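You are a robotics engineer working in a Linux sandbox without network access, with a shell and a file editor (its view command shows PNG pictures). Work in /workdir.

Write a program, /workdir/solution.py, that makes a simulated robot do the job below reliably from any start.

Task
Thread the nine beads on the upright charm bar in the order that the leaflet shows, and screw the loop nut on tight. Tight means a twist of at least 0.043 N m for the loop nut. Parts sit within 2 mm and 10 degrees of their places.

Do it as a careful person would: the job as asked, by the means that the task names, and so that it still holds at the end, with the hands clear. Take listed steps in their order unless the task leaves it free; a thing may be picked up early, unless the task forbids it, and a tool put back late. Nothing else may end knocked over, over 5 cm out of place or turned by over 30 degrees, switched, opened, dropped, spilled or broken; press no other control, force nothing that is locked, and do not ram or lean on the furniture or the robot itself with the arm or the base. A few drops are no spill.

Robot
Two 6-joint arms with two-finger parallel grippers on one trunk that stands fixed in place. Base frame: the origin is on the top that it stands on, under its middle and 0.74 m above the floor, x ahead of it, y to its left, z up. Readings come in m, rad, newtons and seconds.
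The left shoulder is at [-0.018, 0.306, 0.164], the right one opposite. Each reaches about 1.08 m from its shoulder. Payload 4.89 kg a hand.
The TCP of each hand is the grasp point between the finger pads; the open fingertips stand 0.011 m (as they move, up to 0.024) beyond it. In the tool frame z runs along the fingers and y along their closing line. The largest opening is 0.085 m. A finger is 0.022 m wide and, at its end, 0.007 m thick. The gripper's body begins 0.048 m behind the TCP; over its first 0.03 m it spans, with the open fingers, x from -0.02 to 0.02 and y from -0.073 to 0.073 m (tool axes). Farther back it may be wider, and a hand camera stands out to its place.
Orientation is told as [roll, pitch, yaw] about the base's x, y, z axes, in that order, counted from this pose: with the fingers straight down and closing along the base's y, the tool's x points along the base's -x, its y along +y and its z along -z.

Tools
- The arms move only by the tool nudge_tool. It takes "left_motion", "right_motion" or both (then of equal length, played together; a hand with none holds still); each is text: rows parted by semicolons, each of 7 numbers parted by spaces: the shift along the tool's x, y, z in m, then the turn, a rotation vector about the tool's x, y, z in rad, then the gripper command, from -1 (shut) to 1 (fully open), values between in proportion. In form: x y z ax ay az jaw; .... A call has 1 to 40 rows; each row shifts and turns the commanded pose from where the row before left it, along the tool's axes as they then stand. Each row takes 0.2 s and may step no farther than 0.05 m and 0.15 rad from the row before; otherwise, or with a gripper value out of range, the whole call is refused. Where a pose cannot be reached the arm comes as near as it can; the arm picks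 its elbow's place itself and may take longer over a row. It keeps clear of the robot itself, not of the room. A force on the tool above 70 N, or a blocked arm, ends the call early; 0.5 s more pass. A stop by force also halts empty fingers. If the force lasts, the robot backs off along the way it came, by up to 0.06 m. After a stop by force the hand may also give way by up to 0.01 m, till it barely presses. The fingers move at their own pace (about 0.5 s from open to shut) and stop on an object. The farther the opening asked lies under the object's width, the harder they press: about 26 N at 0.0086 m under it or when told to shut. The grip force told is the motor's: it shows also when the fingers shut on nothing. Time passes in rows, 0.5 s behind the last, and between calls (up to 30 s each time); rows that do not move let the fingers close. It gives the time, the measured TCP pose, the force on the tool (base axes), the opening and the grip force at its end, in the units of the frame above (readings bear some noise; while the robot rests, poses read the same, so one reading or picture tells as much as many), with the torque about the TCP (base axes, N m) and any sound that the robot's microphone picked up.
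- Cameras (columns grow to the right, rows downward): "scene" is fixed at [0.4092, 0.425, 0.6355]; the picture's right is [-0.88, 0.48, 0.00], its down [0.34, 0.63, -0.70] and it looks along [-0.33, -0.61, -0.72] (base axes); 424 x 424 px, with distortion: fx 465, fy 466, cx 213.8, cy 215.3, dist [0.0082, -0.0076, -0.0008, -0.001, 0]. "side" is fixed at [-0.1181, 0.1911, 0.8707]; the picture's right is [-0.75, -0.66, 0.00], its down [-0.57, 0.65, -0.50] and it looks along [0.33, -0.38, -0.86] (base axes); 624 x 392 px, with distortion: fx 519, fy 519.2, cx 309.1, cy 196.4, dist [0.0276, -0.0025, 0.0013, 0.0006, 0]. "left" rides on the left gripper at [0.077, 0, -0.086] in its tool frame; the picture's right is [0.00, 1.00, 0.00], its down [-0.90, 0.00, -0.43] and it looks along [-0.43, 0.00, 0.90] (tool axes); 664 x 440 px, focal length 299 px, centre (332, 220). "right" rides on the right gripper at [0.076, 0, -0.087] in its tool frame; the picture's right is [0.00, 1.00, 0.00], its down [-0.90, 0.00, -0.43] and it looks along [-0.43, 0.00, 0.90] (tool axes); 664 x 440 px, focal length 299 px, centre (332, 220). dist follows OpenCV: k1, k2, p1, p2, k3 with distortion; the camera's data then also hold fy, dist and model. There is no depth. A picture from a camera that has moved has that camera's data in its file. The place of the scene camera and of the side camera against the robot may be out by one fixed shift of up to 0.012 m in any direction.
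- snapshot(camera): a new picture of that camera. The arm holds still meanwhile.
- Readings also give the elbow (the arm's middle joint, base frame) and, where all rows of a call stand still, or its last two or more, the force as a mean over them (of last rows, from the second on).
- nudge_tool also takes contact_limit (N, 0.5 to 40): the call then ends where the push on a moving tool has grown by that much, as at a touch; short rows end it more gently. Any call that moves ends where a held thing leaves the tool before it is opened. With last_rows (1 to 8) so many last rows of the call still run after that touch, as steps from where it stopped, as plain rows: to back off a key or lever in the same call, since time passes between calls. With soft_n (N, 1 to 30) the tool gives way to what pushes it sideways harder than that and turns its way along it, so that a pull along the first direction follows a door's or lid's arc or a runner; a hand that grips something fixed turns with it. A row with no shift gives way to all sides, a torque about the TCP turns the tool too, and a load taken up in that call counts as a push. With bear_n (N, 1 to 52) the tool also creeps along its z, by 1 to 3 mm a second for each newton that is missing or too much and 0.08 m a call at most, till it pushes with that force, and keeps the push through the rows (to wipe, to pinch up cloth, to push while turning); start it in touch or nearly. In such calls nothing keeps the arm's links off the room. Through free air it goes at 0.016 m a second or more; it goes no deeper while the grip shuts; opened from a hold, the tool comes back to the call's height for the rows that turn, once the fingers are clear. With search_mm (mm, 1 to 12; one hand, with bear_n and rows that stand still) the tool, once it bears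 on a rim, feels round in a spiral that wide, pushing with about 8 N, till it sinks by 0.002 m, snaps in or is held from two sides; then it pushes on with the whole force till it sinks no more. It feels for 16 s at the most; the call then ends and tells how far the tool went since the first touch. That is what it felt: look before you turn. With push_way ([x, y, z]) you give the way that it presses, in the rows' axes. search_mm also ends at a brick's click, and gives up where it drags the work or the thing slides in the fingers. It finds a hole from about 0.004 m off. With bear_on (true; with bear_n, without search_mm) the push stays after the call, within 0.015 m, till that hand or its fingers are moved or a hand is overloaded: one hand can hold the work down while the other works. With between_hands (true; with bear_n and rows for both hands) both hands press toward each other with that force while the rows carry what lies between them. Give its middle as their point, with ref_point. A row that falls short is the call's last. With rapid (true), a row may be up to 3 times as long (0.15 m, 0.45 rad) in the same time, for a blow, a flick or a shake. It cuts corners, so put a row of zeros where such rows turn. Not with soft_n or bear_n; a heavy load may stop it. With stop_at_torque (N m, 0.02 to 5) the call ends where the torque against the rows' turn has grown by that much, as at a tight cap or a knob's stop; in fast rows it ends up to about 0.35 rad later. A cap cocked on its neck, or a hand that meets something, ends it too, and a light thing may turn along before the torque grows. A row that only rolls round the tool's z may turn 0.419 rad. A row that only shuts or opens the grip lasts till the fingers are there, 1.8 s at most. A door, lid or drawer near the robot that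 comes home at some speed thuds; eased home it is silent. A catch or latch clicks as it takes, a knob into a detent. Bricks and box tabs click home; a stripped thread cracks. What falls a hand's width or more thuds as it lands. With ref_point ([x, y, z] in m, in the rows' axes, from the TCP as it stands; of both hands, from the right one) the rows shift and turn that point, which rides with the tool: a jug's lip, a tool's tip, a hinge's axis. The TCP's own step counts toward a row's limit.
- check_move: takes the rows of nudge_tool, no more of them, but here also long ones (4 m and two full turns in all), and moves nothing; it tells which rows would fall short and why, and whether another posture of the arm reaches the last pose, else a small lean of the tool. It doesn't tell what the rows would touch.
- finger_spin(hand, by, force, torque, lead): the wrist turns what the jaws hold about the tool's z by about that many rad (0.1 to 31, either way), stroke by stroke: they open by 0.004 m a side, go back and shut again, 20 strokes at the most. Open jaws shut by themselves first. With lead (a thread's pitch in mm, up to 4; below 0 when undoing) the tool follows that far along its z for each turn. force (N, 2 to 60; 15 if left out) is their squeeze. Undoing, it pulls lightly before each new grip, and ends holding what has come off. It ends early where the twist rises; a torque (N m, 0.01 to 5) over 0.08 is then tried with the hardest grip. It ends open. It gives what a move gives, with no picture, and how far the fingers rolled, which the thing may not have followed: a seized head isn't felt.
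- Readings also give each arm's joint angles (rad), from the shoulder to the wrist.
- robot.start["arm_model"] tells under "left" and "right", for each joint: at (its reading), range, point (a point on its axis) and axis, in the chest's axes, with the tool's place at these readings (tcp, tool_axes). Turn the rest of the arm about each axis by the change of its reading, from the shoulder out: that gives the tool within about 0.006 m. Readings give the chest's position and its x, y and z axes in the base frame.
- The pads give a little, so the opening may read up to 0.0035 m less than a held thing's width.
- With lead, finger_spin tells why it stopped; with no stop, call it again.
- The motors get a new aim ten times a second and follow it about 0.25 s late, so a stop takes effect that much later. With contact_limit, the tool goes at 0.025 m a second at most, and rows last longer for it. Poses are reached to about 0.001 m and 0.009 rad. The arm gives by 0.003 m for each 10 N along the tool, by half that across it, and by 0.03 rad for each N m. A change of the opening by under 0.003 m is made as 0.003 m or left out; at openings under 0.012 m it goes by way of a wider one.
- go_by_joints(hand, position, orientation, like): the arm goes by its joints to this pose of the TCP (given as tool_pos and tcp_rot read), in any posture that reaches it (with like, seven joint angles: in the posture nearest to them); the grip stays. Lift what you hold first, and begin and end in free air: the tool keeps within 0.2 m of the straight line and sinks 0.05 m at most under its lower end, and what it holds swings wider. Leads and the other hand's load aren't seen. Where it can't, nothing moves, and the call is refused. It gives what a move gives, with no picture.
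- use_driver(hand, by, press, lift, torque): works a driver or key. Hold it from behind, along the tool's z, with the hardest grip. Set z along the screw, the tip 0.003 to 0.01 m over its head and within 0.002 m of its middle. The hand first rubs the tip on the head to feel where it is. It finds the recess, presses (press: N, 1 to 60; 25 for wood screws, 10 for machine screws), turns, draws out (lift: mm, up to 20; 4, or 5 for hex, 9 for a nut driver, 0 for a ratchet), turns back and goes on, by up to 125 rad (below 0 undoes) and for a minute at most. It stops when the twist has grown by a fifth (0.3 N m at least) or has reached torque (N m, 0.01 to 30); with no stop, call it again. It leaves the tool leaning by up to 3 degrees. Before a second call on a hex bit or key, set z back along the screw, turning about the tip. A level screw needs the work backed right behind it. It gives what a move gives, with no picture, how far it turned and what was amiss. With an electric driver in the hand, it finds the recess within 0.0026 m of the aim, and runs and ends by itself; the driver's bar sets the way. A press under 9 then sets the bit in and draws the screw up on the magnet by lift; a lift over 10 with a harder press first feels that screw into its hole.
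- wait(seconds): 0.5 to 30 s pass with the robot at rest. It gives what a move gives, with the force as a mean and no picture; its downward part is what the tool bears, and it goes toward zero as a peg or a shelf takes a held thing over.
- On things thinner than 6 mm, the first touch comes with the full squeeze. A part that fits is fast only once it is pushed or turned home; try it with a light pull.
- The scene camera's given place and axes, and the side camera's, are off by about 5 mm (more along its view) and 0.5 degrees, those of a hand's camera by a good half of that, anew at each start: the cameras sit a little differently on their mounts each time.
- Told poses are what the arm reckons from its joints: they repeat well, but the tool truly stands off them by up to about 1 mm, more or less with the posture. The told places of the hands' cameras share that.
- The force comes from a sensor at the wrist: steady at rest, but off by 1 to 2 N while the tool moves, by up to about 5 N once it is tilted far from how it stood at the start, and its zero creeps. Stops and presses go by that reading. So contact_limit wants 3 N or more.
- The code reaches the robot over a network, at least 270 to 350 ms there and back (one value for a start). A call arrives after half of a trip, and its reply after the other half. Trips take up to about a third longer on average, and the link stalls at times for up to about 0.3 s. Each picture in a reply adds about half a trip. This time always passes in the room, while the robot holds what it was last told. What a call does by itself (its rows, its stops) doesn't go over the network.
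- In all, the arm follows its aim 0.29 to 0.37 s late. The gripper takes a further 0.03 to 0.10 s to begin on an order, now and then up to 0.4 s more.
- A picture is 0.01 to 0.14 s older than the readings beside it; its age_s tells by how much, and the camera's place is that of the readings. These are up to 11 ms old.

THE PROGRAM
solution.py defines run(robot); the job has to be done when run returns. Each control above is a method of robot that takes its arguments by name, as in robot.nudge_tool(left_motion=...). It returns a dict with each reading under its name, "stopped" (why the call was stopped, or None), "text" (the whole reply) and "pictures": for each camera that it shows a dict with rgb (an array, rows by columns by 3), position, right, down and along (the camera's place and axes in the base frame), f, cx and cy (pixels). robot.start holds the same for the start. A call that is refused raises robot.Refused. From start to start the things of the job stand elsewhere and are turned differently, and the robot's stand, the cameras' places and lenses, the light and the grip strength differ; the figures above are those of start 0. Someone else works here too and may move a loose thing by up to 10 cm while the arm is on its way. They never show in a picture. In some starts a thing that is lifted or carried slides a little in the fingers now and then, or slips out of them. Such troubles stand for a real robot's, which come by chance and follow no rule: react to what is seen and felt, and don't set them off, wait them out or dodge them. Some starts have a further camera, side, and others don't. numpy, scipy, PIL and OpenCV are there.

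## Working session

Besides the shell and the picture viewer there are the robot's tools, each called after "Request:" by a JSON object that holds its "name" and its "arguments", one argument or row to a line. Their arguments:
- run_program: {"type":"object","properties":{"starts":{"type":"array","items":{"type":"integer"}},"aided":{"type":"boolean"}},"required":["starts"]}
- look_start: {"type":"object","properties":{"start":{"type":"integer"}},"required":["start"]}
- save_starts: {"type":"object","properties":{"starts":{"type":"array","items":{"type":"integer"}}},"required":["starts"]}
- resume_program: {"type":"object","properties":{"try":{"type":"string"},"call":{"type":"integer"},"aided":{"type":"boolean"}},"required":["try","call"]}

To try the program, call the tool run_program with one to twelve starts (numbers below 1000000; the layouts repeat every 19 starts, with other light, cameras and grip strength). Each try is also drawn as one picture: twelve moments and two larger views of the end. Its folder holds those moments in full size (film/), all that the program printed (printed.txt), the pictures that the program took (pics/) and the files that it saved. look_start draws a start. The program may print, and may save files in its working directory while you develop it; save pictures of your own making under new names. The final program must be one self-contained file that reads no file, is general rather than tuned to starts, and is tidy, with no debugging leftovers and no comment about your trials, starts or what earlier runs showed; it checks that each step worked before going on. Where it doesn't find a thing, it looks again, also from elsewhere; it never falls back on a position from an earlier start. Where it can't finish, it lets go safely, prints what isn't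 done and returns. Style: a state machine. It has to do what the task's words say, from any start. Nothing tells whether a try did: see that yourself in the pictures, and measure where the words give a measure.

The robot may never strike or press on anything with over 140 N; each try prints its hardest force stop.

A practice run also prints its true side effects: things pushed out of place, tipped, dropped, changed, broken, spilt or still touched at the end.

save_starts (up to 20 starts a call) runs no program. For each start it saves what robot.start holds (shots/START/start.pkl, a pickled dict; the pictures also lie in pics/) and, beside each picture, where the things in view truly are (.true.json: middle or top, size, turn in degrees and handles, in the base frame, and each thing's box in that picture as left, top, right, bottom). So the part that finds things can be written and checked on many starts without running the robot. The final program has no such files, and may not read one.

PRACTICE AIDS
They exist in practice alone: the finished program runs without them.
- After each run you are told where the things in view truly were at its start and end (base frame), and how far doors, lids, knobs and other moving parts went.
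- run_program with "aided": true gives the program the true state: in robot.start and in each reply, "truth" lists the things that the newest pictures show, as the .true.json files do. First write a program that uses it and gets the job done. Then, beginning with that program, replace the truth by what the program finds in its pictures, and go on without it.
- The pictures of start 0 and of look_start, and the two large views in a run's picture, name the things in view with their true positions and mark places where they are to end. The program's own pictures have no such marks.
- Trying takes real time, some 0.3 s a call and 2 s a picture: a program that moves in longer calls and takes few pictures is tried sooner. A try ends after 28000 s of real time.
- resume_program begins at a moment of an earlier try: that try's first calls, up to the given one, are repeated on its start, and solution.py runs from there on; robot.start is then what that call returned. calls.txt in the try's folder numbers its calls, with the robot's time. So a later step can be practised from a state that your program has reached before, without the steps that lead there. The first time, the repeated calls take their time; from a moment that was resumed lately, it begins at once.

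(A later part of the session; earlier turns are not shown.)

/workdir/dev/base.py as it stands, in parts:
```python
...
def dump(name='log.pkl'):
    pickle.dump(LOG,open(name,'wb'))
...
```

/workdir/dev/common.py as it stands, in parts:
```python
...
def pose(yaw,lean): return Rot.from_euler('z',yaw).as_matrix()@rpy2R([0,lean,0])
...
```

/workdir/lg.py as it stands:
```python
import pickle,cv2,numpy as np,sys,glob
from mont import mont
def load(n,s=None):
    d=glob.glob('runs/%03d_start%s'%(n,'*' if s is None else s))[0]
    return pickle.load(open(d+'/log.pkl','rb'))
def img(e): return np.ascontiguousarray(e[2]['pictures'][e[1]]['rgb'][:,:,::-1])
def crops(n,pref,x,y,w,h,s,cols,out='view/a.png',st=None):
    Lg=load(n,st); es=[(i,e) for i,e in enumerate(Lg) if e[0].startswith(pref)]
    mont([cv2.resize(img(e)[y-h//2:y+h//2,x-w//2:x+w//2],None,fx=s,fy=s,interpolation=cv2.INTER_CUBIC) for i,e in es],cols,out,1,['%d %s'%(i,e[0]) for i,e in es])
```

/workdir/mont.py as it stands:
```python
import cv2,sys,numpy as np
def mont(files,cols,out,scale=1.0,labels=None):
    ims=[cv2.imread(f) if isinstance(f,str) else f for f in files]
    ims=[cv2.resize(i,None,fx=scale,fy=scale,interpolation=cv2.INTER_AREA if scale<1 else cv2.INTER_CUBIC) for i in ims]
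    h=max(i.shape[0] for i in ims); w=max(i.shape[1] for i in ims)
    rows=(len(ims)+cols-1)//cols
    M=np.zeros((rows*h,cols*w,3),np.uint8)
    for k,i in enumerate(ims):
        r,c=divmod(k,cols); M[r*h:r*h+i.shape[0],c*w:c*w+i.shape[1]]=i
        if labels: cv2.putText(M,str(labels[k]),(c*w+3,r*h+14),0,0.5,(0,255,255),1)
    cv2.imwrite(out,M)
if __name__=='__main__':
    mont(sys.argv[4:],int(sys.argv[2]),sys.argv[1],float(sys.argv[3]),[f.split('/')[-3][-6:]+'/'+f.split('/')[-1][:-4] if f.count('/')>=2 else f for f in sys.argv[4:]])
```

View /workdir/view/a.png

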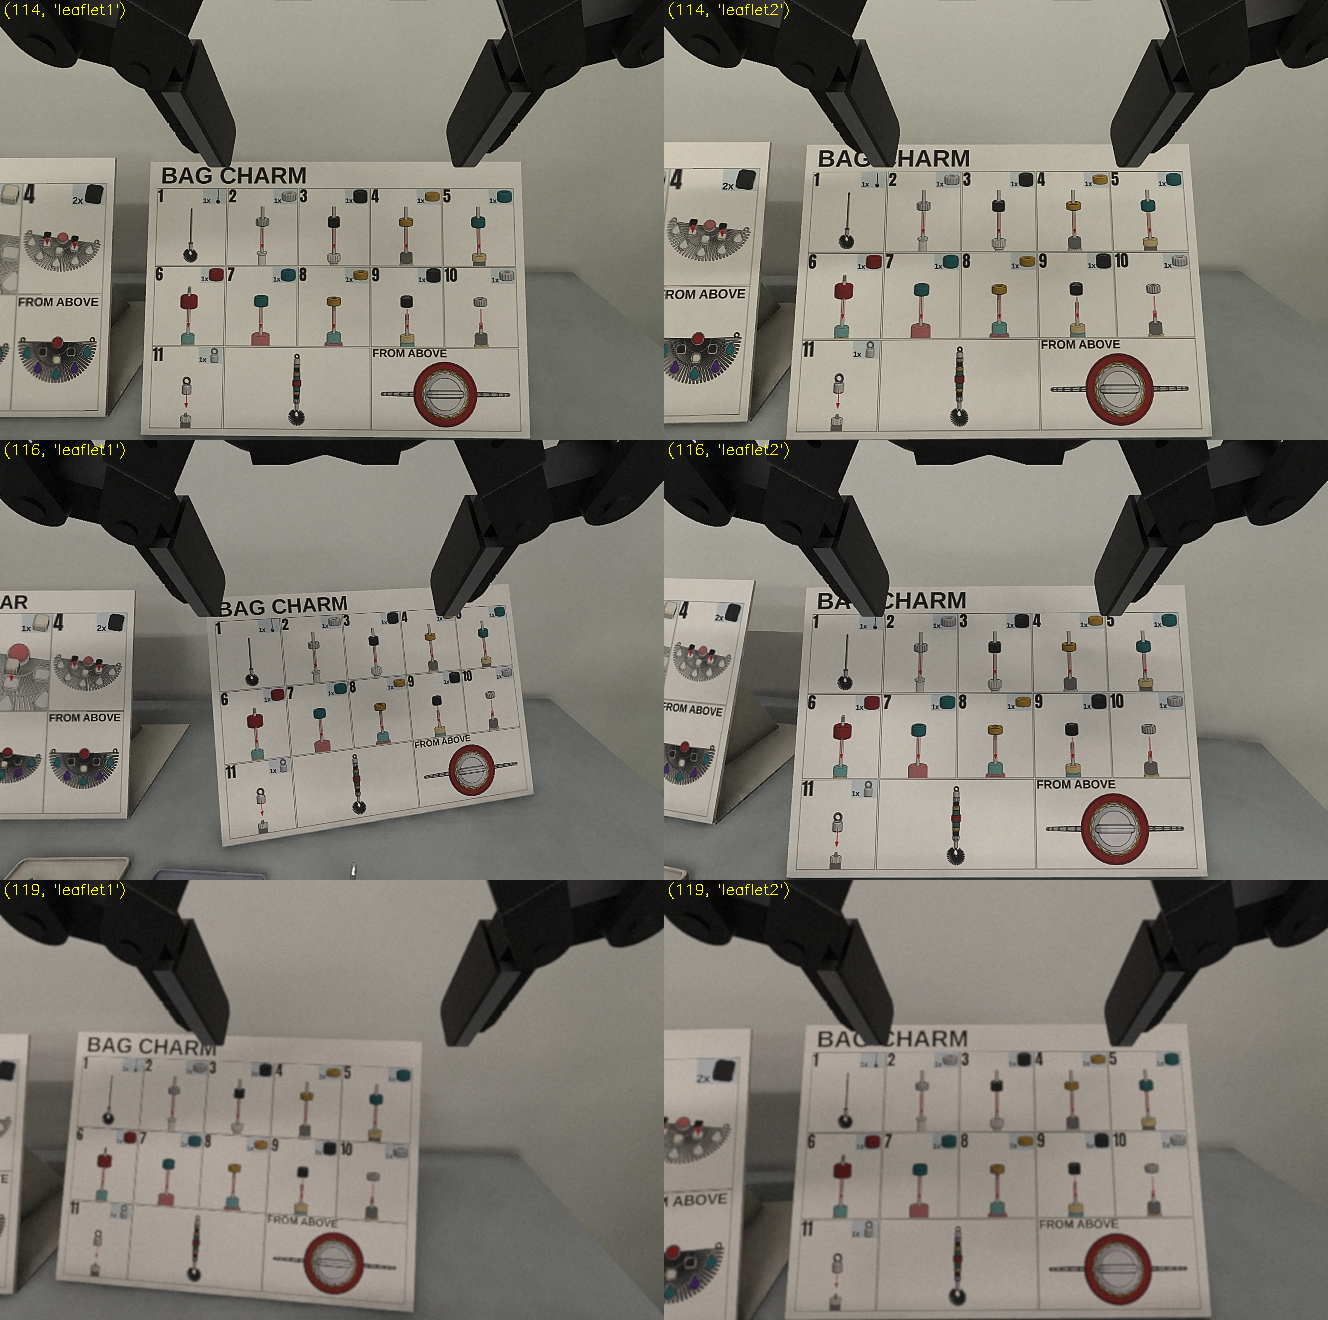

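View /workdir/view/b.png

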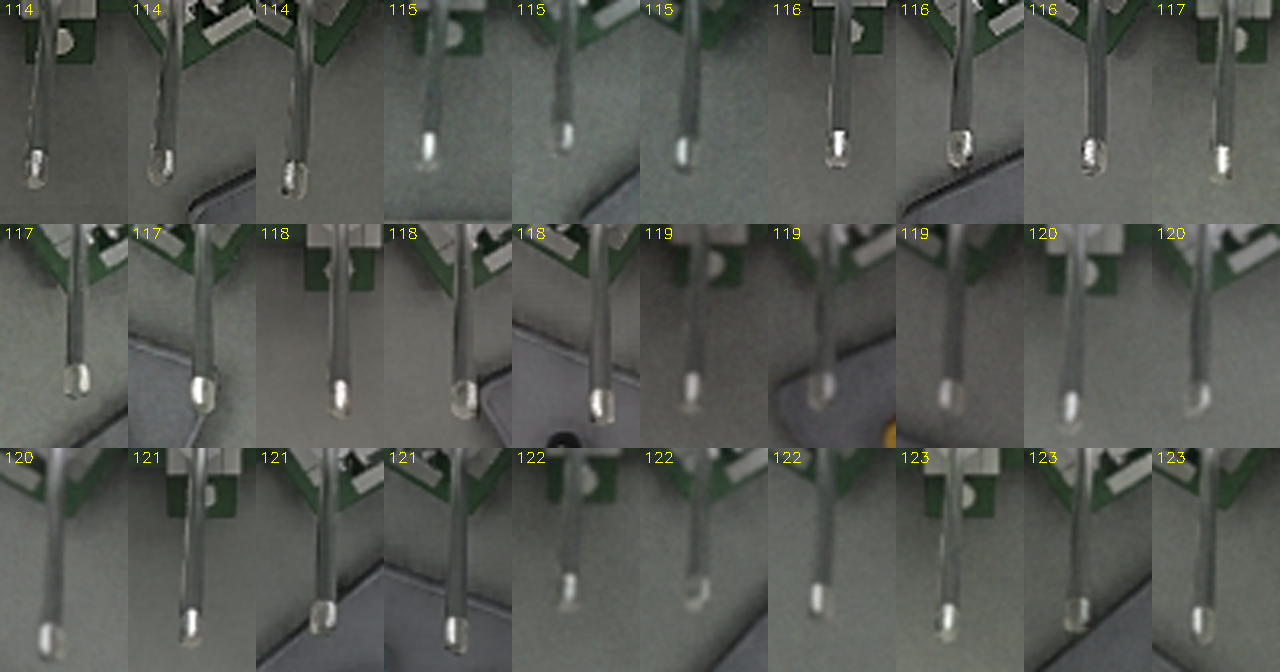

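```bash
cd /workdir; mkdir -p src; cat > src/a_head.py <<'EOF'
"""Thread the beads on the charm bar in the leaflet's order and screw the loop nut on."""

from dataclasses import dataclass

import cv2
import numpy as np
from scipy import ndimage, optimize
from scipy.spatial.transform import Rotation

UP = np.array([0.0, 0.0, 1.0])
FINGERS_DOWN = np.diag([-1.0, 1.0, -1.0])

# The gripper, in its tool frame (m).
FULL_OPENING = 0.085
PAD_WIDTH, PAD_LENGTH, PAD_THICKNESS = 0.022, 0.0375, 0.007

# The kit (m): diameter and height of each kind of part.
SIZES = {
    "silver": (0.016, 0.008), "gold": (0.017, 0.008), "black": (0.015, 0.013),
    "ivory": (0.015, 0.013), "teal": (0.017, 0.012), "purple": (0.017, 0.012),
    "red": (0.022, 0.016), "nut": (0.014, 0.026),
}
TRAY_FLOOR = 0.004


def about_z(angle):
    return Rotation.from_euler("z", angle).as_matrix()


def attitude(yaw=0.0, lean=0.0):
    """Tool axes for fingers that point down, leant about their closing line and then yawed."""
    return Rotation.from_euler("yz", [lean, yaw]).as_matrix() @ FINGERS_DOWN


def fingertip_reach(opening):
    """How far the fingertips stand beyond the TCP."""
    return float(np.interp(opening, [0.0, 0.016, 0.036, 0.06, 0.085], [0.0243, 0.024, 0.0225, 0.0183, 0.011]))


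def sample(image, pixels):
    """The image's values at pixel positions (..., 2), interpolated."""
    flat = np.asarray(pixels, np.float32).reshape(-1, 2)
    rows = -(-len(flat) // 1024)
    padded = np.resize(flat, (rows, 1024, 2))
    values = cv2.remap(image, padded, None, cv2.INTER_LINEAR, borderMode=cv2.BORDER_REPLICATE)
    return values.reshape(-1, *image.shape[2:])[:len(flat)].reshape(np.shape(pixels)[:-1] + image.shape[2:])


def blur(image, sigma):
    return cv2.GaussianBlur(image, (0, 0), sigma)


# --------------------------------------------------------------------------- the hand's camera

@dataclass
class Frame:
    """A place and three axes (the matrix's columns)."""
    origin: np.ndarray
    axes: np.ndarray

    def __matmul__(self, inner):
        return Frame(self.origin + self.axes @ inner.origin, self.axes @ inner.axes)

    def inverse(self):
        return Frame(-self.axes.T @ self.origin, self.axes.T)

    def to_outer(self, points):
        return np.asarray(points) @ self.axes.T + self.origin

    def to_inner(self, points):
        return (np.asarray(points) - self.origin) @ self.axes


def told_camera(picture):
    axes = np.column_stack([picture["right"], picture["down"], picture["along"]])
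    return Frame(np.array(picture["position"], float), Rotation.from_matrix(axes).as_matrix())


def told_tool(readings, hand):
    axes = Rotation.from_euler("xyz", readings[hand + "_tcp_rot"]).as_matrix() @ FINGERS_DOWN
    return Frame(np.array(readings[hand + "_tool_pos"], float), axes)


class View:
    """A picture of the hand's camera, with the poses of the tool and of the camera."""

    def __init__(self, picture, tool, mount, opening):
        self.rgb = np.asarray(picture["rgb"], np.float32)
        self.grey = self.rgb.mean(axis=2)
        self.focal = float(picture["f"])
        self.centre = np.array([picture["cx"], picture["cy"]], float) - 0.5
        self.tool, self.camera, self.opening = tool, tool @ mount, opening

    def project(self, points, camera=None):
        local = (camera or self.camera).to_inner(points)
        return local[..., :2] / np.maximum(local[..., 2:], 1e-3) * self.focal + self.centre

    def ray(self, pixel):
        return self.camera.axes @ np.append((np.asarray(pixel) - self.centre) / self.focal, 1.0)

    def at_height(self, pixel, z):
        ray = self.ray(pixel)
        return self.camera.origin + ray * (z - self.camera.origin[2]) / ray[2]

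    def clear(self):
        """Mask of the pixels that the gripper does not cover."""
        mask = np.ones(self.grey.shape, np.uint8)
        inner, end = self.opening / 2 - 0.0015, fingertip_reach(self.opening) + 0.002
        for side in (-1, 1):
            corners = [(x, side * y, z) for x in (-0.013, 0.013)
                       for y, z in ((inner, end), (inner + 0.013, end), (inner + 0.035, -0.03), (0.08, -0.05),
                                    (inner, -0.05))]
            outline = cv2.convexHull(self.project(self.tool.to_outer(corners)).round().astype(np.int32))
            cv2.fillConvexPoly(mask, outline, 0)
        mask[-35:] = 0
        return mask


def pad_edges(opening):
    """Points on the outline of the finger pads, each with a step along its edge and one into the pad."""
    half, inner, end = PAD_WIDTH / 2, opening / 2, fingertip_reach(opening)
    points, steps, insides = [], [], []
    for side in (-1, 1):
        outer = side * (inner + PAD_THICKNESS)
        outline = np.array([(half, outer, end - 0.4 * PAD_LENGTH), (half, outer, end), (half, side * inner, end),
                            (-half, side * inner, end), (-half, side * inner, end - 0.8 * PAD_LENGTH)])
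        for first, last in zip(outline, outline[1:]):
            for share in np.linspace(0.2, 0.85, 12):
                points.append(first + share * (last - first))
                steps.append(0.01 * (last - first))
                insides.append((0.0, side * (inner + 0.002), end - 0.012))
    return np.array(points), np.array(steps), np.array(insides)


def calibrate_mount(views, mount):
    """The camera's true seat on the gripper, from where the open finger pads show. None if they don't."""
    view = views[0]
    points, steps, insides = pad_edges(view.opening)
    pixels = view.project(points, mount)
    normals = (view.project(points + steps, mount) - pixels)[:, ::-1] * [1, -1]
    normals *= np.sign(((pixels - view.project(insides, mount)) * normals).sum(1, keepdims=True))
    normals /= np.linalg.norm(normals, axis=1, keepdims=True)
    images = [blur(v.grey, 0.7) for v in views]

    def seat(change):
        return mount @ Frame(change[:3], Rotation.from_rotvec(change[3:]).as_matrix())

    def contrast(image, places):
        outside, inside = sample(image, places + normals), sample(image, places - normals)
        return (outside - inside) / (outside + inside + 10)

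    span = np.arange(-0.011, 0.0111, 0.0005)
    shifts = np.stack(np.meshgrid(span, span, span[::2]), -1).reshape(-1, 1, 3)
    places = view.project(points - shifts @ mount.axes.T, mount)
    scores = sum(np.clip(contrast(image, places), -0.1, 0.15).mean(1) for image in images)
    change = np.append(shifts[scores.argmax(), 0], np.zeros(3))

    for reach in (3.0, 1.5):
        offsets = np.linspace(-reach, reach, 25)[:, None, None]
        start = view.project(points, seat(change))
        places = start + offsets * normals
        rises = np.array([sample(i, places + 0.7 * normals) - sample(i, places - 0.7 * normals) for i in images])
        edges = offsets.ravel()[rises.argmax(1)]
        usable = (np.abs(edges) < reach) & (rises.max(1) > 3)

        def misfit(trial):
            moved = ((view.project(points, seat(trial)) - start) * normals).sum(1)
            return np.concatenate([(moved - edges)[usable], trial[3:] / 0.003])

        change = optimize.least_squares(misfit, change, loss="soft_l1", f_scale=0.4, x_scale=0.001).x
    calibrate_mount.info = (change, (np.abs(misfit(change)[:-3]) < 0.7).sum() / usable.size)
    agreeing = (np.abs(misfit(change)[:-3]) < 0.7).sum() / usable.size
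    return seat(change) if agreeing > 0.5 else None
EOF
cat > tv.py <<'EOF'
import sys,glob,pickle,types,os,time
import numpy as np, cv2
from lg import load,mont
S=types.ModuleType('S'); sys.modules['S']=S
exec(compile('\n\n'.join(open(f).read() for f in sorted(glob.glob('/workdir/src/[a-y]*.py'))),'SRC','exec'),S.__dict__)
SETS=[(10,s) for s in range(114,124)]
OLD=[(9,s) for s in (1,3,6,9,13,26)]
def told_mount(e): return S.told_tool(e[3],'left').inverse()@S.told_camera(e[2]['pictures']['left'])
def view(e,m0,m=None):
    p=e[2]['pictures']['left']
    return S.View(p,S.told_camera(p)@m0.inverse(),m or m0,e[3]['left_width'])
_c={}
def get(n,s):
    L=load(n,s); m0=told_mount(L[0])
    m=S.calibrate_mount([view(e,m0) for e in L[:2]],m0)
    return L,m0,m
KIND={('ribbed bead',0.016):'silver',('barrel bead',0.015):'black',('barrel bead',0.017):'teal',('ring bead',0.017):'gold',('drum bead',0.022):'red',('loop nut',0.014):'nut',('spare bead',0.015):'ivory',('spare bead',0.017):'purple'}
def kind(t):
    for (n,d),k in KIND.items():
        if t['name']==n and abs(t['size'][0]-d)<0.0006: return k
def bgr(v): return np.ascontiguousarray(v.rgb[:,:,::-1]).astype(np.uint8)
np.set_printoptions(precision=2,suppress=True,linewidth=170)
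EOF
cat > t1.py <<'EOF'
from tv import *
ims=[]
for n,s in SETS+OLD:
    L=load(n,s); m0=told_mount(L[0]); out=[]
    for es in (L[:2],L[:1],L[1:2]):
        t=time.time(); m=S.calibrate_mount([view(e,m0) for e in es],m0); c,a=S.calibrate_mount.info
        out.append('%s %.2f'%(c*1000,a))
    print(s,*out,'%.1fs'%(time.time()-t))
    v=view(L[1],m0,m); im=cv2.resize(bgr(v),None,fx=4,fy=4,interpolation=cv2.INTER_CUBIC)
    for p in v.project(v.tool.to_outer(S.pad_edges(v.opening)[0])): cv2.circle(im,tuple(((p+0.5)*4-0.5).round().astype(int)),1,(0,0,255),-1)
    if s in (114,119,116): ims+=[im[1020:1620,560:1000],im[1020:1620,1680:2120]]
mont(ims[:3]+ims[3:],3,'view/a.png')
e=L[0][2]['pictures']['left']; print({k:v for k,v in e.items() if k!='rgb'})
EOF
python3 t1.py
```

```text
114 [ 3.39 -0.74  2.94  6.85  0.21  1.4 ] 0.62 [ 3.35 -1.37  3.18  0.79  0.22  1.36] 0.65 [ 3.41 -2.85  5.95  1.32  0.27  1.96] 0.56 0.3s
115 [ 2.62 -0.04 -1.25  0.77 -1.86  0.9 ] 0.54 [ 1.67  1.83 -2.04  0.61  0.38  2.03] 0.50 [ 1.79  0.07 -0.14  0.31 -0.01  0.89] 0.42 0.3s
116 [-1.59  4.04 -1.25 17.61 -0.86  1.35] 0.68 [-1.73  2.26 -0.91  1.32 -0.1   0.14] 0.65 [-1.64  2.16 -0.7   1.69 -0.33  1.16] 0.57 0.2s
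117 [-1.78  0.39 -2.96 -0.47  0.34 -0.35] 0.60 [-1.75  0.32 -2.95  0.06  0.26  0.4 ] 0.58 [-1.49 -1.24 -0.84  0.9   0.38  4.97] 0.47 0.2s
118 [-4.12 -1.84  0.93  1.11  0.03  1.37] 0.49 [-4.15 -1.8   1.03  0.04  0.09  0.58] 0.50 [-4.17 -3.41  3.21  0.87  0.1   1.82] 0.54 0.2s
119 [ 2.63  1.37  3.15 33.55 -0.17  7.59] 0.39 [ 1.95 -0.79  3.4  -0.11 -0.24 -1.52] 0.47 [ 2.32 -2.7   4.19  0.27  0.14  0.69] 0.29 0.3s
120 [ 1.82 -4.59  3.7   0.33 -0.68  1.5 ] 0.31 [ 1.49 -2.67  2.64  0.22  0.54  5.16] 0.51 [ 1.46 -4.55  4.39  0.15  0.05  1.9 ] 0.40 0.5s
121 [-2.11 -2.84 -1.66  0.46 -0.91 -3.1 ] 0.54 [-2.11 -2.77 -1.73  0.22 -0.68 -2.33] 0.53 [-2.24 -4.33  0.66  0.4  -0.36 -3.02] 0.47 0.3s
122 [ 1.81  5.26  0.23 44.03 -0.75 10.39] 0.48 [ 1.69  0.56  1.05  0.07  0.22 14.55] 0.43 [ 1.02 -0.38  1.83 -0.02 -0.01 -1.88] 0.43 0.4s
123 [ 3.6  -3.47 -7.   -0.03 -2.64  2.92] 0.49 [ 3.15 -3.42 -7.44  0.19 -1.06  0.03] 0.50 [ 1.46 -2.32 -0.41  0.3  -0.04  4.88] 0.55 0.3s
1 [ 0.52  4.83  5.02 50.43  0.53  0.48] 0.49 [ 0.9  -0.68  5.47  0.04  0.    0.51] 0.32 [ 0.31  1.14  4.9   0.51  0.29 -3.85] 0.67 0.4s
3 [ 3.01 -0.07  2.58 24.57  0.62  2.99] 0.53 [ 3.08 -2.69  2.86  0.46 -0.    0.48] 0.33 [ 3.03 -2.73  3.1   0.79  0.49  3.11] 0.43 0.3s
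6 [ 0.68  4.36  1.83 31.3   1.09  4.13] 0.60 [0.68 1.35 2.76 0.61 0.67 2.5 ] 0.56 [ 0.95 -0.34  4.95  0.34 -0.05  1.79] 0.48 0.3s
9 [ 0.62 -4.25  2.09  0.51 -1.15  0.3 ] 0.45 [-0.02 -2.39  1.56 -0.2   0.35  1.84] 0.52 [ 0.14 -4.07  3.51  0.22  0.    0.92] 0.54 0.3s
13 [ 2.88 -2.31  1.86  0.68  3.71  3.56] 0.64 [ 3.29 -2.27  1.84  0.1   0.96  4.24] 0.53 [ 3.11 -2.37  1.88  0.38  1.83  3.86] 0.75 0.3s
26 [-3.68 -0.81  0.18  0.83  0.26  6.34] 0.57 [-3.68 -0.81  0.12  0.32  0.36  6.9 ] 0.55 [-3.03 -2.7   0.85  0.07  0.01  4.99] 0.57 0.3s
{'position': array([ 0.22, -0.07,  0.41]), 'right': array([-0.,  1., -0.]), 'down': array([0.99, 0.  , 0.14]), 'along': array([ 0.14, -0.  , -0.99]), 'f': 298.9, 'cx': 332.0, 'cy': 220.0, 'age_s': 0.027}
```

View /workdir/view/a.png

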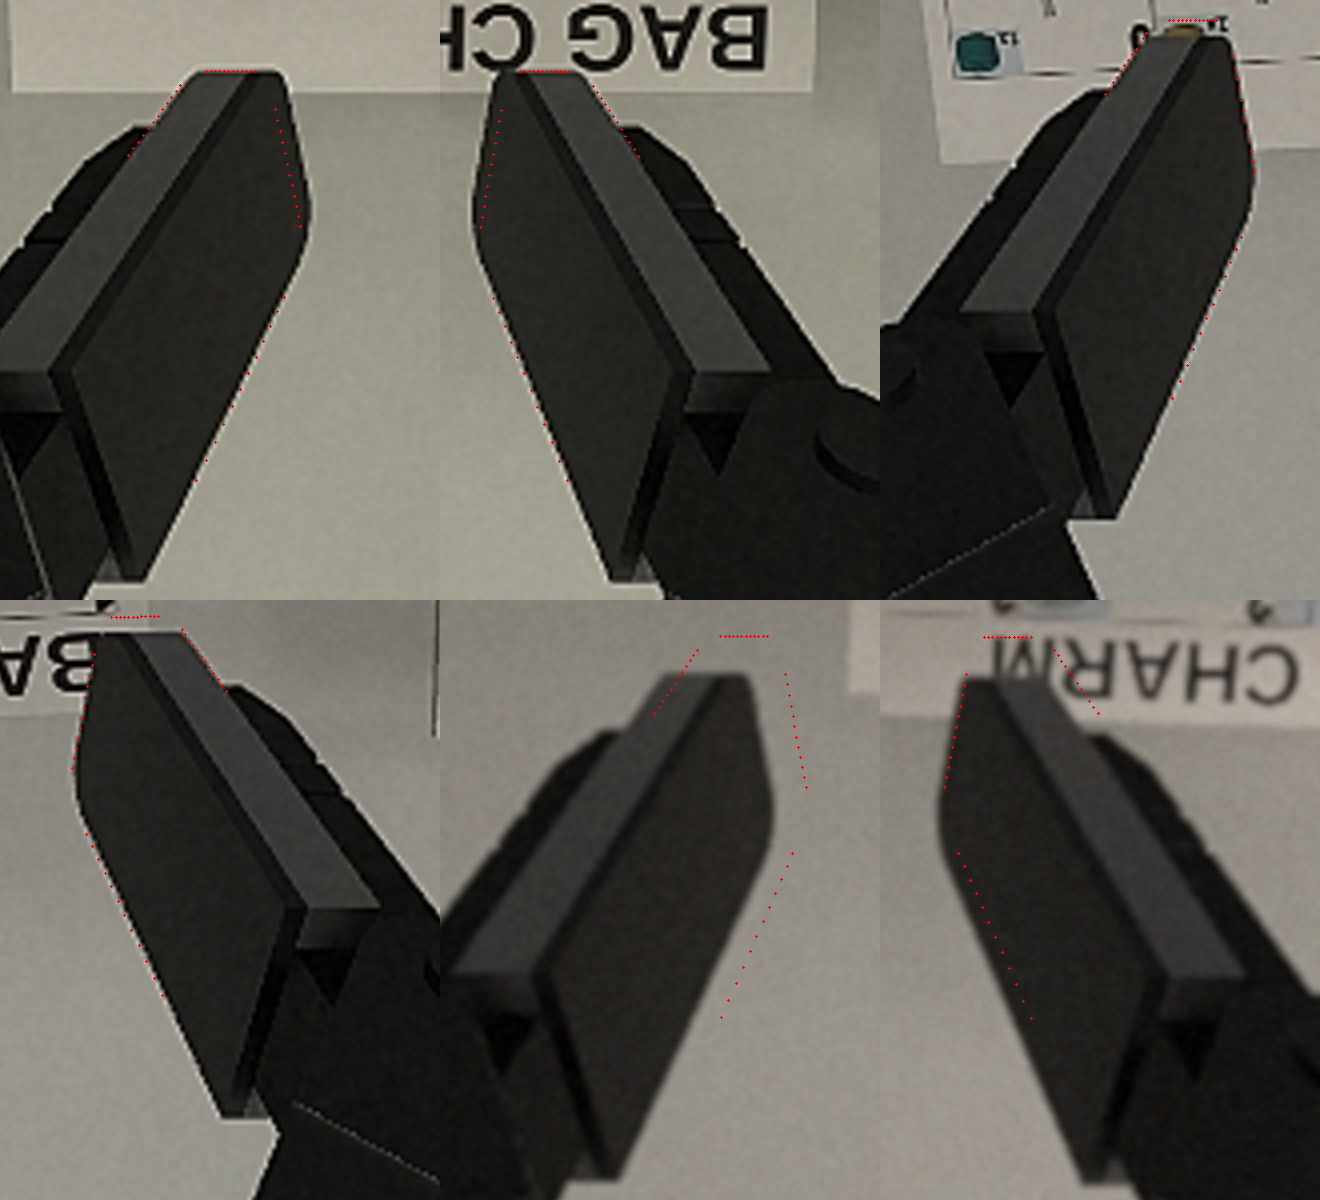

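```bash
cd /workdir; cat > t2.py <<'EOF'
from tv import *
from scipy.optimize import least_squares
from scipy.spatial.transform import Rotation as Rot
def model(g):
    a0,tau,t,end,half=g; P=[];St=[];I=[];ID=[]
    for side in (-1,1):
        def pt(x,o,back): return (x,side*(a0+o+tau*back),end-back+tau*o)
        outline=np.array([pt(half,t,0.012),pt(half,t,0),pt(half,0,0),pt(-half,0,0),pt(-half,0,0.033)])
        for k,(f,l) in enumerate(zip(outline,outline[1:])):
            for sh in np.linspace(0.2,0.85,12):
                P.append(f+sh*(l-f));St.append(0.01*(l-f));I.append(pt(0,0.002,0.012));ID.append(k)
    return np.array(P),np.array(St),np.array(I),np.array(ID)
g=np.array([0.0418,0.025,0.008,0.011,0.011])
D=[]
for n,s in SETS+OLD:
    L=load(n,s); m0=told_mount(L[0]); vs=[view(e,m0) for e in L[:3 if n==10 else 2]]
    D.append((s,m0,vs))
def seat(m,c): return m@S.Frame(c[:3],Rot.from_rotvec(c[3:]).as_matrix())
def norms(v,m,g):
    P,St,I,ID=model(g); px=v.project(P,m); N=(v.project(P+St,m)-px)[:,::-1]*[1,-1]
    N*=np.sign(((px-v.project(I,m))*N).sum(1,keepdims=True)); return N/np.linalg.norm(N,axis=1,keepdims=True)
C=[]
for s,m0,vs in D:
    v=vs[0]; N=norms(v,m0,g); P=model(g)[0]
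    span=np.arange(-0.009,0.0091,0.0005); sh=np.stack(np.meshgrid(span,span,span[::2]),-1).reshape(-1,1,3)
    pl=v.project(P-sh@m0.axes.T,m0); sc=0
    for w in vs:
        im=S.blur(w.grey,0.7); o,i=S.sample(im,pl+N),S.sample(im,pl-N); sc=sc+np.clip((o-i)/(o+i+10),-0.1,0.15).mean(1)
    C.append(np.append(sh[sc.argmax(),0],np.zeros(3)))
C=np.array(C)
for reach in (3,2,1.5):
    O=[]
    for (s,m0,vs),c in zip(D,C):
        v=vs[0]; N=norms(v,m0,g); st=v.project(model(g)[0],seat(m0,c)); off=np.linspace(-reach,reach,31)[:,None,None]; pl=st+off*N
        r=np.array([S.sample(S.blur(w.grey,.7),pl+.7*N)-S.sample(S.blur(w.grey,.7),pl-.7*N) for w in vs]); e=off.ravel()[r.argmax(1)]
        O.append((st,N,e,(abs(e)<reach)&(r.max(1)>3)))
    def res(x,full=False):
        gg=np.array([*x[:3],0.011,0.011]); P=model(gg)[0]; out=[]; F=[]
        for (s,m0,vs),c,(st,N,e,u) in zip(D,x[3:].reshape(-1,6),O):
            d=((vs[0].project(P,seat(m0,c))-st)*N).sum(1)-e; F.append(np.where(u,d,np.nan))
            d=d[u]; out+=[np.sign(d)*np.sqrt(np.log1p((d/0.4)**2))*0.5,c[:3]/0.003,c[3:]/0.003]
        return F if full else np.concatenate(out)
    x=least_squares(res,np.r_[g[:3],C.ravel()],x_scale=0.001).x; g[:3]=x[:3]; C=x[3:].reshape(-1,6); print(g*1000)
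ID=model(g)[3]
for (s,m0,vs),c,F in zip(D,C,res(x,True)):
    print(s,c*1000,'%.4f'%vs[0].opening,np.array([np.nanmedian(F[:,i*12:i*12+12]) for i in range(8)]),'%.2f'%(abs(F)<0.7).mean())
print(C.mean(0)*1000,C.std(0)*1000)
EOF
python3 t2.py
```

```text
[45.   29.5   8.56 11.   11.  ]
[45.67 25.11  8.66 11.   11.  ]
[45.76 25.57  8.68 11.   11.  ]
114 [ 3.55 -5.13 -5.88 -0.79  1.01  0.33] 0.0853 [-0.27  0.14 -0.22 -0.08 -0.05  0.07 -0.12  0.07] 0.85
115 [  1.82  -1.73 -11.72  -0.27   0.63   1.08] 0.0852 [-0.03  0.09 -0.06  0.28  0.19 -0.02 -0.04  0.25] 0.85
116 [-1.76 -1.09 -9.85 -1.25 -0.76  1.16] 0.0853 [-0.09  0.26 -0.13  0.17 -0.22  0.13 -0.15 -0.06] 0.89
117 [ -1.8   -3.53 -12.81  -0.54  -0.19   1.42] 0.0852 [ 0.04  0.11 -0.03  0.19 -0.11 -0.01 -0.08  0.22] 0.78
118 [-4.37 -5.73 -8.69  0.09 -0.13  2.5 ] 0.0851 [ 0.12  0.08 -0.02  0.35 -0.07  0.04 -0.13  0.19] 0.80
119 [ 1.97 -4.72 -6.08  1.25  0.2  -3.06] 0.0853 [ 0.09 -0.03 -0.    0.63  0.28  0.06 -0.05  0.62] 0.74
120 [ 1.45 -6.78 -7.08  0.87  1.56  2.55] 0.0851 [-0.02  0.1  -0.07  0.53  0.13  0.05 -0.06  0.52] 0.75
121 [ -2.08  -6.66 -11.5   -0.02  -1.59  -3.11] 0.0852 [ 0.08  0.01 -0.06  0.25  0.17 -0.01  0.03  0.17] 0.80
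122 [ 1.08 -1.97 -9.12  0.63  0.12 -2.36] 0.0853 [ 0.01 -0.01 -0.1   0.42  0.27  0.02 -0.04  0.48] 0.83
123 [  0.88  -4.3  -11.48   0.3    0.92   4.25] 0.0851 [ 0.07  0.04 -0.02  0.22  0.4   0.   -0.08  0.36] 0.88
1 [ 0.51 -2.47 -4.69  0.64 -0.1  -0.79] 0.0851 [ 0.01  0.08 -0.07  0.43  0.24  0.1  -0.02  0.46] 0.80
3 [ 3.27 -4.87 -8.46  0.08  0.52  2.17] 0.0853 [ 0.06  0.31 -0.05  0.21  0.18 -0.08 -0.08  0.33] 0.84
6 [ 0.51 -2.24 -6.64 -0.32  1.46  1.54] 0.0851 [-0.22  0.14 -0.09  0.15 -0.21  0.24 -0.18  0.37] 0.80
9 [-0.06 -6.38 -8.08 -0.26  0.8   1.5 ] 0.0851 [-0.13  0.1  -0.06 -0.13 -0.09  0.01 -0.14  0.13] 0.75
13 [ 3.44 -6.02 -7.35  0.12  1.84  4.01] 0.0853 [-0.28  0.24 -0.13 -0.   -0.05  0.08 -0.16  0.16] 0.73
26 [-4.15 -4.47 -9.38 -0.37  0.97  5.  ] 0.0851 [ 0.    0.12 -0.03  0.01 -0.37  0.07 -0.49  0.06] 0.81
[ 0.27 -4.26 -8.68  0.01  0.45  1.14] [2.41 1.82 2.29 0.62 0.86 2.38]
```

```bash
cd /workdir; python3 -c "
from tv import *
ims=[];lab=[]
for s in (114,115,119,122,120):
    L=load(10,s); m0=told_mount(L[0])
    for t in ('hover silver','hover ivory','hover nut','hover black','pre silver','pre ivory','pre nut','pre black'):
        e=[e for e in L if e[0]==t]
        if not e: ims.append(np.zeros((9,9,3),np.uint8)); lab.append(''); continue
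        e=e[0]; v=view(e,m0); c=v.project([*v.tool.origin[:2],0.012]).astype(int); r=20 if t[0]=='h' else 27
        ims.append(cv2.resize(np.clip(bgr(v)[c[1]-r:c[1]+r,c[0]-r:c[0]+r]*1.4,0,255).astype(np.uint8),(165,165),interpolation=cv2.INTER_CUBIC)); lab.append('%d %s'%(s,t))
mont(ims,8,'view/a.png',1,lab)
"
```

```text
(no output)
```

View /workdir/view/a.png

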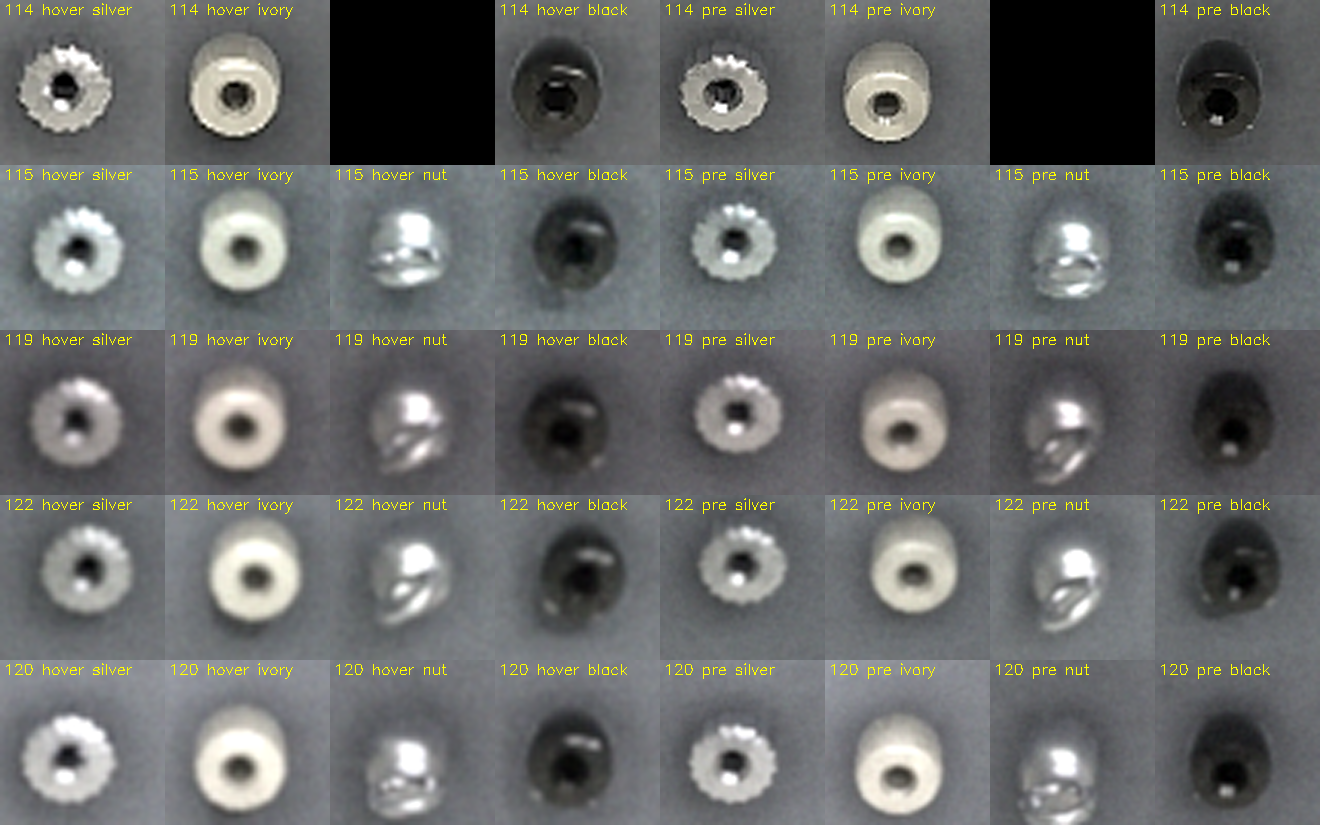

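```bash
cd /workdir; cat > src/c_parts.py <<'EOF'
# --------------------------------------------------------------------------- the parts

def ring(radius, count=48):
    """A level circle about the origin."""
    angles = np.linspace(0, 2 * np.pi, count, endpoint=False)
    return radius * np.column_stack([np.cos(angles), np.sin(angles), np.zeros(count)])


def outline_of(view, points, count=48):
    """Pixels round the silhouette of a convex body, and their outward normals."""
    pixels = view.project(points)
    normals = ring(1.0, count)[:, :2]
    return pixels[(pixels @ normals.T).argmax(0)], normals


def edge_strength(image, places, normals):
    step = sample(image, places + normals) - sample(image, places - normals)
    return np.sqrt(np.linalg.norm(step, axis=-1) + 0.02)


def fit_bead(view, kind, pose, shifts):
    """Slide a bead's outline and bore over the picture. Gives the best of the shifts and its score."""
    diameter, height = SIZES[kind]
    radius, bevel = diameter / 2, 0.0007
    face = ring(radius - bevel) + UP * height / 2
    body = np.vstack([face, face * [1, 1, -1], ring(radius) + UP * height / 4, ring(radius) - UP * height / 4])
    places, normals = outline_of(view, pose.to_outer(face if kind == "silver" else body))
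    bore, _ = outline_of(view, pose.to_outer(ring(0.0016) + UP * height / 2), 12)
    land, _ = outline_of(view, pose.to_outer(ring(0.0042) + UP * height / 2), 12)
    moves = (view.project(pose.origin + shifts) - view.project(pose.origin))[:, None]
    image = view.smooth_log
    clear = sample(view.clear_mask, places + moves) > 0.99
    edges = (edge_strength(image, places + moves, normals) * clear).sum(1) / np.maximum(clear.sum(1), 12)
    hollow = (sample(image, land + moves).mean((1, 2)) - sample(image, bore + moves).mean((1, 2)))
    scores = edges + 0.3 * hollow
    best = scores.argmax()
    return shifts[best], edges[best], hollow[best]


def grid(reach, step):
    span = np.arange(-reach, reach + step / 2, step)
    return np.stack(np.meshgrid(span, span, [0.0]), -1).reshape(-1, 3)
EOF
python3 - <<'EOF'
s=open('/workdir/src/a_head.py').read()
s=s.replace("from dataclasses import dataclass\n","from dataclasses import dataclass\nfrom functools import cached_property\n")
s=s.replace("    def clear(self):\n","    @cached_property\n    def smooth_log(self):\n        return np.log(blur(self.rgb, 0.7) + 12)\n\n    @cached_property\n    def clear_mask(self):\n").replace("        mask[-35:] = 0\n        return mask\n","        mask[-35:] = 0\n        return mask.astype(np.float32)\n")
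open('/workdir/src/a_head.py','w').write(s)
EOF
cat > t3.py <<'EOF'
from tv import *
from scipy.optimize import least_squares
from scipy.spatial.transform import Rotation as Rot
def seat(m,c): return m@S.Frame(c[:3],Rot.from_rotvec(c[3:6]).as_matrix())
out={}
for n,s in SETS+OLD:
    L=load(n,s); m0=told_mount(L[0]); c=np.zeros(9)
    for it in range(2):
        obs=[]
        for e in L:
            if not e[0].startswith(('hover','pre','over','tip','cal','at')): continue
            v=view(e,m0,seat(m0,c))
            for t in e[2]['truth']:
                k=kind(t)
                if k in (None,'nut') or t['centre'][2]>0.02: continue
                p=np.array([*t['centre'][:2],0.004+S.SIZES[k][1]/2]); px=v.project(p)
                if not(20<px[0]<644 and 20<px[1]<(245 if e[0][:2]!='at' else 290)) or v.clear_mask[int(px[1]),int(px[0])]<1: continue
                if it==0 and k=='black': continue
                d,ed,ho=S.fit_bead(v,k,S.Frame(p+c[6:],np.eye(3)),S.grid(0.009,0.0006) if it==0 else S.grid(0.003,0.0002))
                obs.append((v,p,v.project(p+c[6:]+d),k,e[0][:2],ed,ho))
        T=np.array([o[0].tool.inverse().to_outer(o[1]) for o in obs]); A=np.array([o[0].tool.axes.T for o in obs]); PX=np.array([o[2] for o in obs])
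        def raw(c): return obs[0][0].project(T+A@c[6:],seat(m0,c))-PX
        def res(c):
            d=raw(c).ravel(); return np.r_[np.sign(d)*np.sqrt(np.log1p((d/1.0)**2))*0.7,c[:3]/0.004,c[3:6]/0.005,c[6:]/0.0007]
        c=least_squares(res,c,x_scale=0.001).x
    r=raw(c)*np.linalg.norm(T-m0.origin,axis=1)[:,None]/299*1000
    print(s,len(obs),c*1000,'rms mm %.2f'%np.sqrt(np.median(r**2)*2.2),{k:round(float(np.median([x[1] for x,o in zip(r,obs) if o[3]==k and o[4] in('ho','pr')] or [0])),1) for k in S.SIZES if k!='nut'})
    out[s]=c
pickle.dump(out,open('truecam.pkl','wb')); C=np.array(list(out.values())); print(C.mean(0)*1000,C.std(0)*1000)
EOF
time python3 t3.py
```

```text
114 90 [ 3.78 -1.14  2.24  0.25 -1.02  3.1   0.08 -0.31  0.06] rms mm 0.27 {'silver': 0.1, 'gold': -0.0, 'black': 0.0, 'ivory': -0.3, 'teal': -0.0, 'purple': -0.3, 'red': 0.1}
115 101 [ 1.82  1.94 -2.35 -1.07 -0.28  0.6   0.11  0.13 -0.08] rms mm 0.44 {'silver': -0.4, 'gold': 0.3, 'black': 0.4, 'ivory': 0.2, 'teal': 0.2, 'purple': -0.2, 'red': -0.7}
116 96 [-0.36  2.14 -0.52  1.06 -5.83  1.09 -0.17  0.33 -0.07] rms mm 0.45 {'silver': 0.2, 'gold': -0.0, 'black': 0.4, 'ivory': -0.2, 'teal': -0.1, 'purple': -0.4, 'red': -0.2}
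117 106 [-1.87 -0.11 -3.88  0.63 -1.85  1.37 -0.27 -0.19 -0.07] rms mm 0.33 {'silver': -0.0, 'gold': -0.1, 'black': -0.3, 'ivory': 0.3, 'teal': -0.2, 'purple': 0.3, 'red': 0.4}
118 101 [-3.69 -2.11 -0.22 -0.75 -2.72  1.54  0.04  0.09  0.07] rms mm 0.41 {'silver': -0.3, 'gold': 0.2, 'black': -0.0, 'ivory': -0.3, 'teal': 0.2, 'purple': 0.2, 'red': -0.5}
119 101 [ 0.58 -0.32  1.51  2.19  2.73 -3.   -0.16 -0.49  0.01] rms mm 0.43 {'silver': 0.2, 'gold': -0.2, 'black': 0.3, 'ivory': -0.1, 'teal': 0.0, 'purple': -0.7, 'red': -0.1}
120 97 [ 0.88 -3.19  1.65 -0.    5.79  1.44  0.15 -0.08  0.18] rms mm 0.52 {'silver': 0.3, 'gold': -0.4, 'black': 0.5, 'ivory': -0.3, 'teal': -0.2, 'purple': -0.6, 'red': 0.3}
121 105 [-1.43 -2.83 -2.77 -1.68 -4.4  -3.32  0.64  0.27 -0.03] rms mm 0.37 {'silver': 0.7, 'gold': -0.1, 'black': -0.1, 'ivory': 0.3, 'teal': -0.1, 'purple': -0.3, 'red': -0.2}
122 108 [ 1.62  2.63 -1.06  1.89 -2.95 -1.65 -0.11  0.58 -0.1 ] rms mm 0.51 {'silver': 0.3, 'gold': -0.1, 'black': 0.5, 'ivory': -0.0, 'teal': -0.3, 'purple': -0.6, 'red': -0.2}
123 100 [ 1.34 -1.45 -2.91  0.38  0.82  3.85 -0.38  0.49 -0.02] rms mm 0.45 {'silver': -0.1, 'gold': 0.1, 'black': -0.2, 'ivory': -0.6, 'teal': 0.2, 'purple': 0.1, 'red': -0.2}
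1 83 [ 0.61  1.98  3.35  2.63 -3.62 -0.98 -0.29  0.32 -0.04] rms mm 0.42 {'silver': 0.2, 'gold': -0.2, 'black': 0.3, 'ivory': 0.3, 'teal': -0.1, 'purple': -0.0, 'red': -0.1}
3 55 [ 2.81 -1.29  0.23 -3.87  1.13  2.12  0.14  0.03  0.12] rms mm 0.38 {'silver': -0.0, 'gold': -0.1, 'black': -0.1, 'ivory': -0.0, 'teal': 0.0, 'purple': -0.0, 'red': 0.8}
6 55 [-0.03  0.55  2.59  0.42  4.56  4.19  0.22 -0.21  0.03] rms mm 0.47 {'silver': -0.2, 'gold': -0.5, 'black': 0.2, 'ivory': 0.2, 'teal': -0.3, 'purple': -0.7, 'red': 0.9}
9 62 [ 0.49 -3.03  1.1  -4.09 -0.63  2.13  0.01  0.37  0.14] rms mm 0.37 {'silver': 0.0, 'gold': 0.0, 'black': -0.3, 'ivory': -0.7, 'teal': 0.2, 'purple': -0.3, 'red': 0.1}
13 58 [ 2.95 -2.27  1.74 -1.79  4.48  3.54  0.05  0.11  0.14] rms mm 0.38 {'silver': -0.0, 'gold': 0.2, 'black': -0.2, 'ivory': 0.4, 'teal': 0.2, 'purple': 0.5, 'red': 0.2}
26 51 [-4.34 -0.59 -0.25 -2.71  3.72  2.17  0.38 -0.06  0.03] rms mm 0.43 {'silver': 0.7, 'gold': 0.3, 'black': -0.2, 'ivory': 0.6, 'teal': 0.1, 'purple': -0.5, 'red': 0.3}
[ 0.32 -0.57  0.03 -0.41 -0.01  1.14  0.03  0.09  0.02] [2.19 1.88 2.1  1.96 3.4  2.22 0.25 0.29 0.08]
real	0m18.710s
user	0m17.012s
sys	0m0.535s
```

```bash
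cd /workdir; cat > t2.py <<'EOF'
from tv import *
from scipy.optimize import least_squares
from scipy.spatial.transform import Rotation as Rot
def model(g):
    a0,tau,t,end,half=g; P=[];St=[];I=[];ID=[]
    for side in (-1,1):
        def pt(x,o,back): return (x,side*(a0+o+tau*back),end-back+tau*o)
        outline=np.array([pt(half,t,0.012),pt(half,t,0),pt(half,0,0),pt(-half,0,0),pt(-half,0,0.033)])
        for k,(f,l) in enumerate(zip(outline,outline[1:])):
            for sh in np.linspace(0.2,0.8,12):
                P.append(f+sh*(l-f));St.append(0.01*(l-f));I.append(pt(0,0.002,0.012));ID.append(k)
    return np.array(P),np.array(St),np.array(I),np.array(ID)
TC=pickle.load(open('truecam.pkl','rb'))
def seat(m,c): return m@S.Frame(c[:3],Rot.from_rotvec(c[3:6]).as_matrix())
D=[]
for n,s in SETS+OLD:
    L=load(n,s); m0=told_mount(L[0]); vs=[view(e,m0) for e in L[:3 if n==10 else 2]]
    D.append((s,seat(m0,TC[s]),vs))
def norms(v,m,g):
    P,St,I,ID=model(g); px=v.project(P,m); N=(v.project(P+St,m)-px)[:,::-1]*[1,-1]
    N*=np.sign(((px-v.project(I,m))*N).sum(1,keepdims=True)); return N/np.linalg.norm(N,axis=1,keepdims=True)
for gam in (1,2.2):
  g=np.array([0.0422,0.025,0.008,0.011,0.011])
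  for reach in (4,3,2.5):
    O=[]
    for (s,m,vs) in D:
        v=vs[0]; N=norms(v,m,g); st=v.project(model(g)[0],m); off=np.linspace(-reach,reach,41)[:,None,None]; pl=st+off*N
        ims=[S.blur((w.grey/128)**gam*128,.7) for w in vs]
        r=np.array([S.sample(w,pl+.7*N)-S.sample(w,pl-.7*N) for w in ims]); e=off.ravel()[r.argmax(1)]
        O.append((st,N,e,(abs(e)<reach)&(r.max(1)>3)))
    def res(x,full=False):
        P=model(x)[0]; out=[]; F=[]
        for (s,m,vs),(st,N,e,u) in zip(D,O):
            d=((vs[0].project(P,m)-st)*N).sum(1)-e; F.append(np.where(u,d,np.nan))
            d=d[u]; out+=[np.sign(d)*np.sqrt(np.log1p((d/1)**2))]
        return F if full else np.concatenate(out)
    g=least_squares(res,g,x_scale=0.001).x
  print(g*1000)
  for (s,m,vs),F in zip(D,res(g,True)):
    print(s,np.array([np.nanmedian(F[:,i*12:i*12+12]) for i in range(8)]))
EOF
python3 t2.py
```

```text
[42.34  0.56  7.5   9.67 10.14]
114 [-0.25   nan -0.17 -0.35 -0.56 -2.36  0.9   0.59]
115 [ 0.88  0.93 -0.39 -0.58  0.66  1.18 -0.1   0.05]
116 [ 0.78  0.17 -2.24 -1.33 -1.98  0.17  0.5   1.79]
117 [-1.7   0.82  1.15  1.83  0.08  0.81 -1.26 -0.52]
118 [-0.19   nan  0.15  0.32 -0.86  1.4   0.34  0.66]
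119 [-1.97   nan -0.01  2.44  2.16 -0.86 -1.13 -2.07]
120 [ 0.03  0.88 -0.53  0.06 -0.82  0.88  0.25  1.19]
121 [ 0.3    nan -0.11 -0.19 -0.46  0.68  0.87  0.69]
122 [ 1.62   nan  0.75 -0.95  0.9  -1.51  1.64  0.19]
123 [-0.46 -0.32 -1.32 -0.07 -2.19 -0.45  1.4    nan]
1 [ 0.25 -2.8   1.42  0.3   1.52 -1.24 -0.13 -0.83]
3 [-0.05   nan  0.54  0.17  0.68   nan  0.02 -0.29]
6 [-1.97 -0.99 -0.51  1.55 -0.23 -0.37 -1.77 -0.08]
9 [ 0.54  1.14 -1.27 -0.96 -0.94  1.38  0.5   0.95]
13 [-0.5  -3.12 -0.86 -0.97 -0.18 -2.61  0.02  0.34]
26 [ 0.68 -0.71  0.29 -0.48  0.43   nan -0.54 -0.85]
[42.57  0.58  6.81 10.36 10.77]
114 [ 0.07 -0.03  0.24 -0.09 -0.55  0.03  1.    0.68]
115 [ 0.7  -1.27 -0.38 -0.58  0.46 -0.9  -0.25 -0.2 ]
116 [ 0.83 -0.15 -2.13 -1.22 -1.92   nan  0.62  1.91]
117 [-1.92  0.23  1.13  1.78  0.2  -0.39 -1.13 -0.46]
118 [-0.3  -1.9   0.12  0.29 -0.8   0.1   0.43  0.78]
119 [-1.92 -0.96  0.56  2.41  2.01 -2.28 -1.38 -2.28]
120 [-0.17   nan -0.63  0.04 -1.04  0.22  0.12  0.92]
121 [ 0.27 -0.08 -0.   -0.21 -0.67 -0.52  0.87  0.66]
122 [ 1.45  0.79  0.62 -1.08  0.58 -0.65  1.25  0.03]
123 [-0.54  1.98 -1.38 -0.09 -0.61  1.79  1.25  2.41]
1 [ 0.08 -0.9   1.24  0.16  1.32  1.1  -0.38 -0.97]
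3 [ 0.08 -0.4   0.49  0.03  0.52 -1.96 -0.25 -0.33]
6 [-1.67  1.35 -0.51  1.6  -0.17  1.97 -1.76 -0.09]
9 [ 0.7    nan -1.13 -0.72 -0.92   nan  0.62  1.1 ]
13 [-0.92 -0.65 -0.64 -0.83 -0.23 -0.16  0.19  0.42]
26 [ 0.58 -1.9   0.31 -0.4   0.07 -1.02 -0.39 -0.47]/workdir/t2.py:40: RuntimeWarning: All-NaN slice encountered
  print(s,np.array([np.nanmedian(F[:,i*12:i*12+12]) for i in range(8)]))
```

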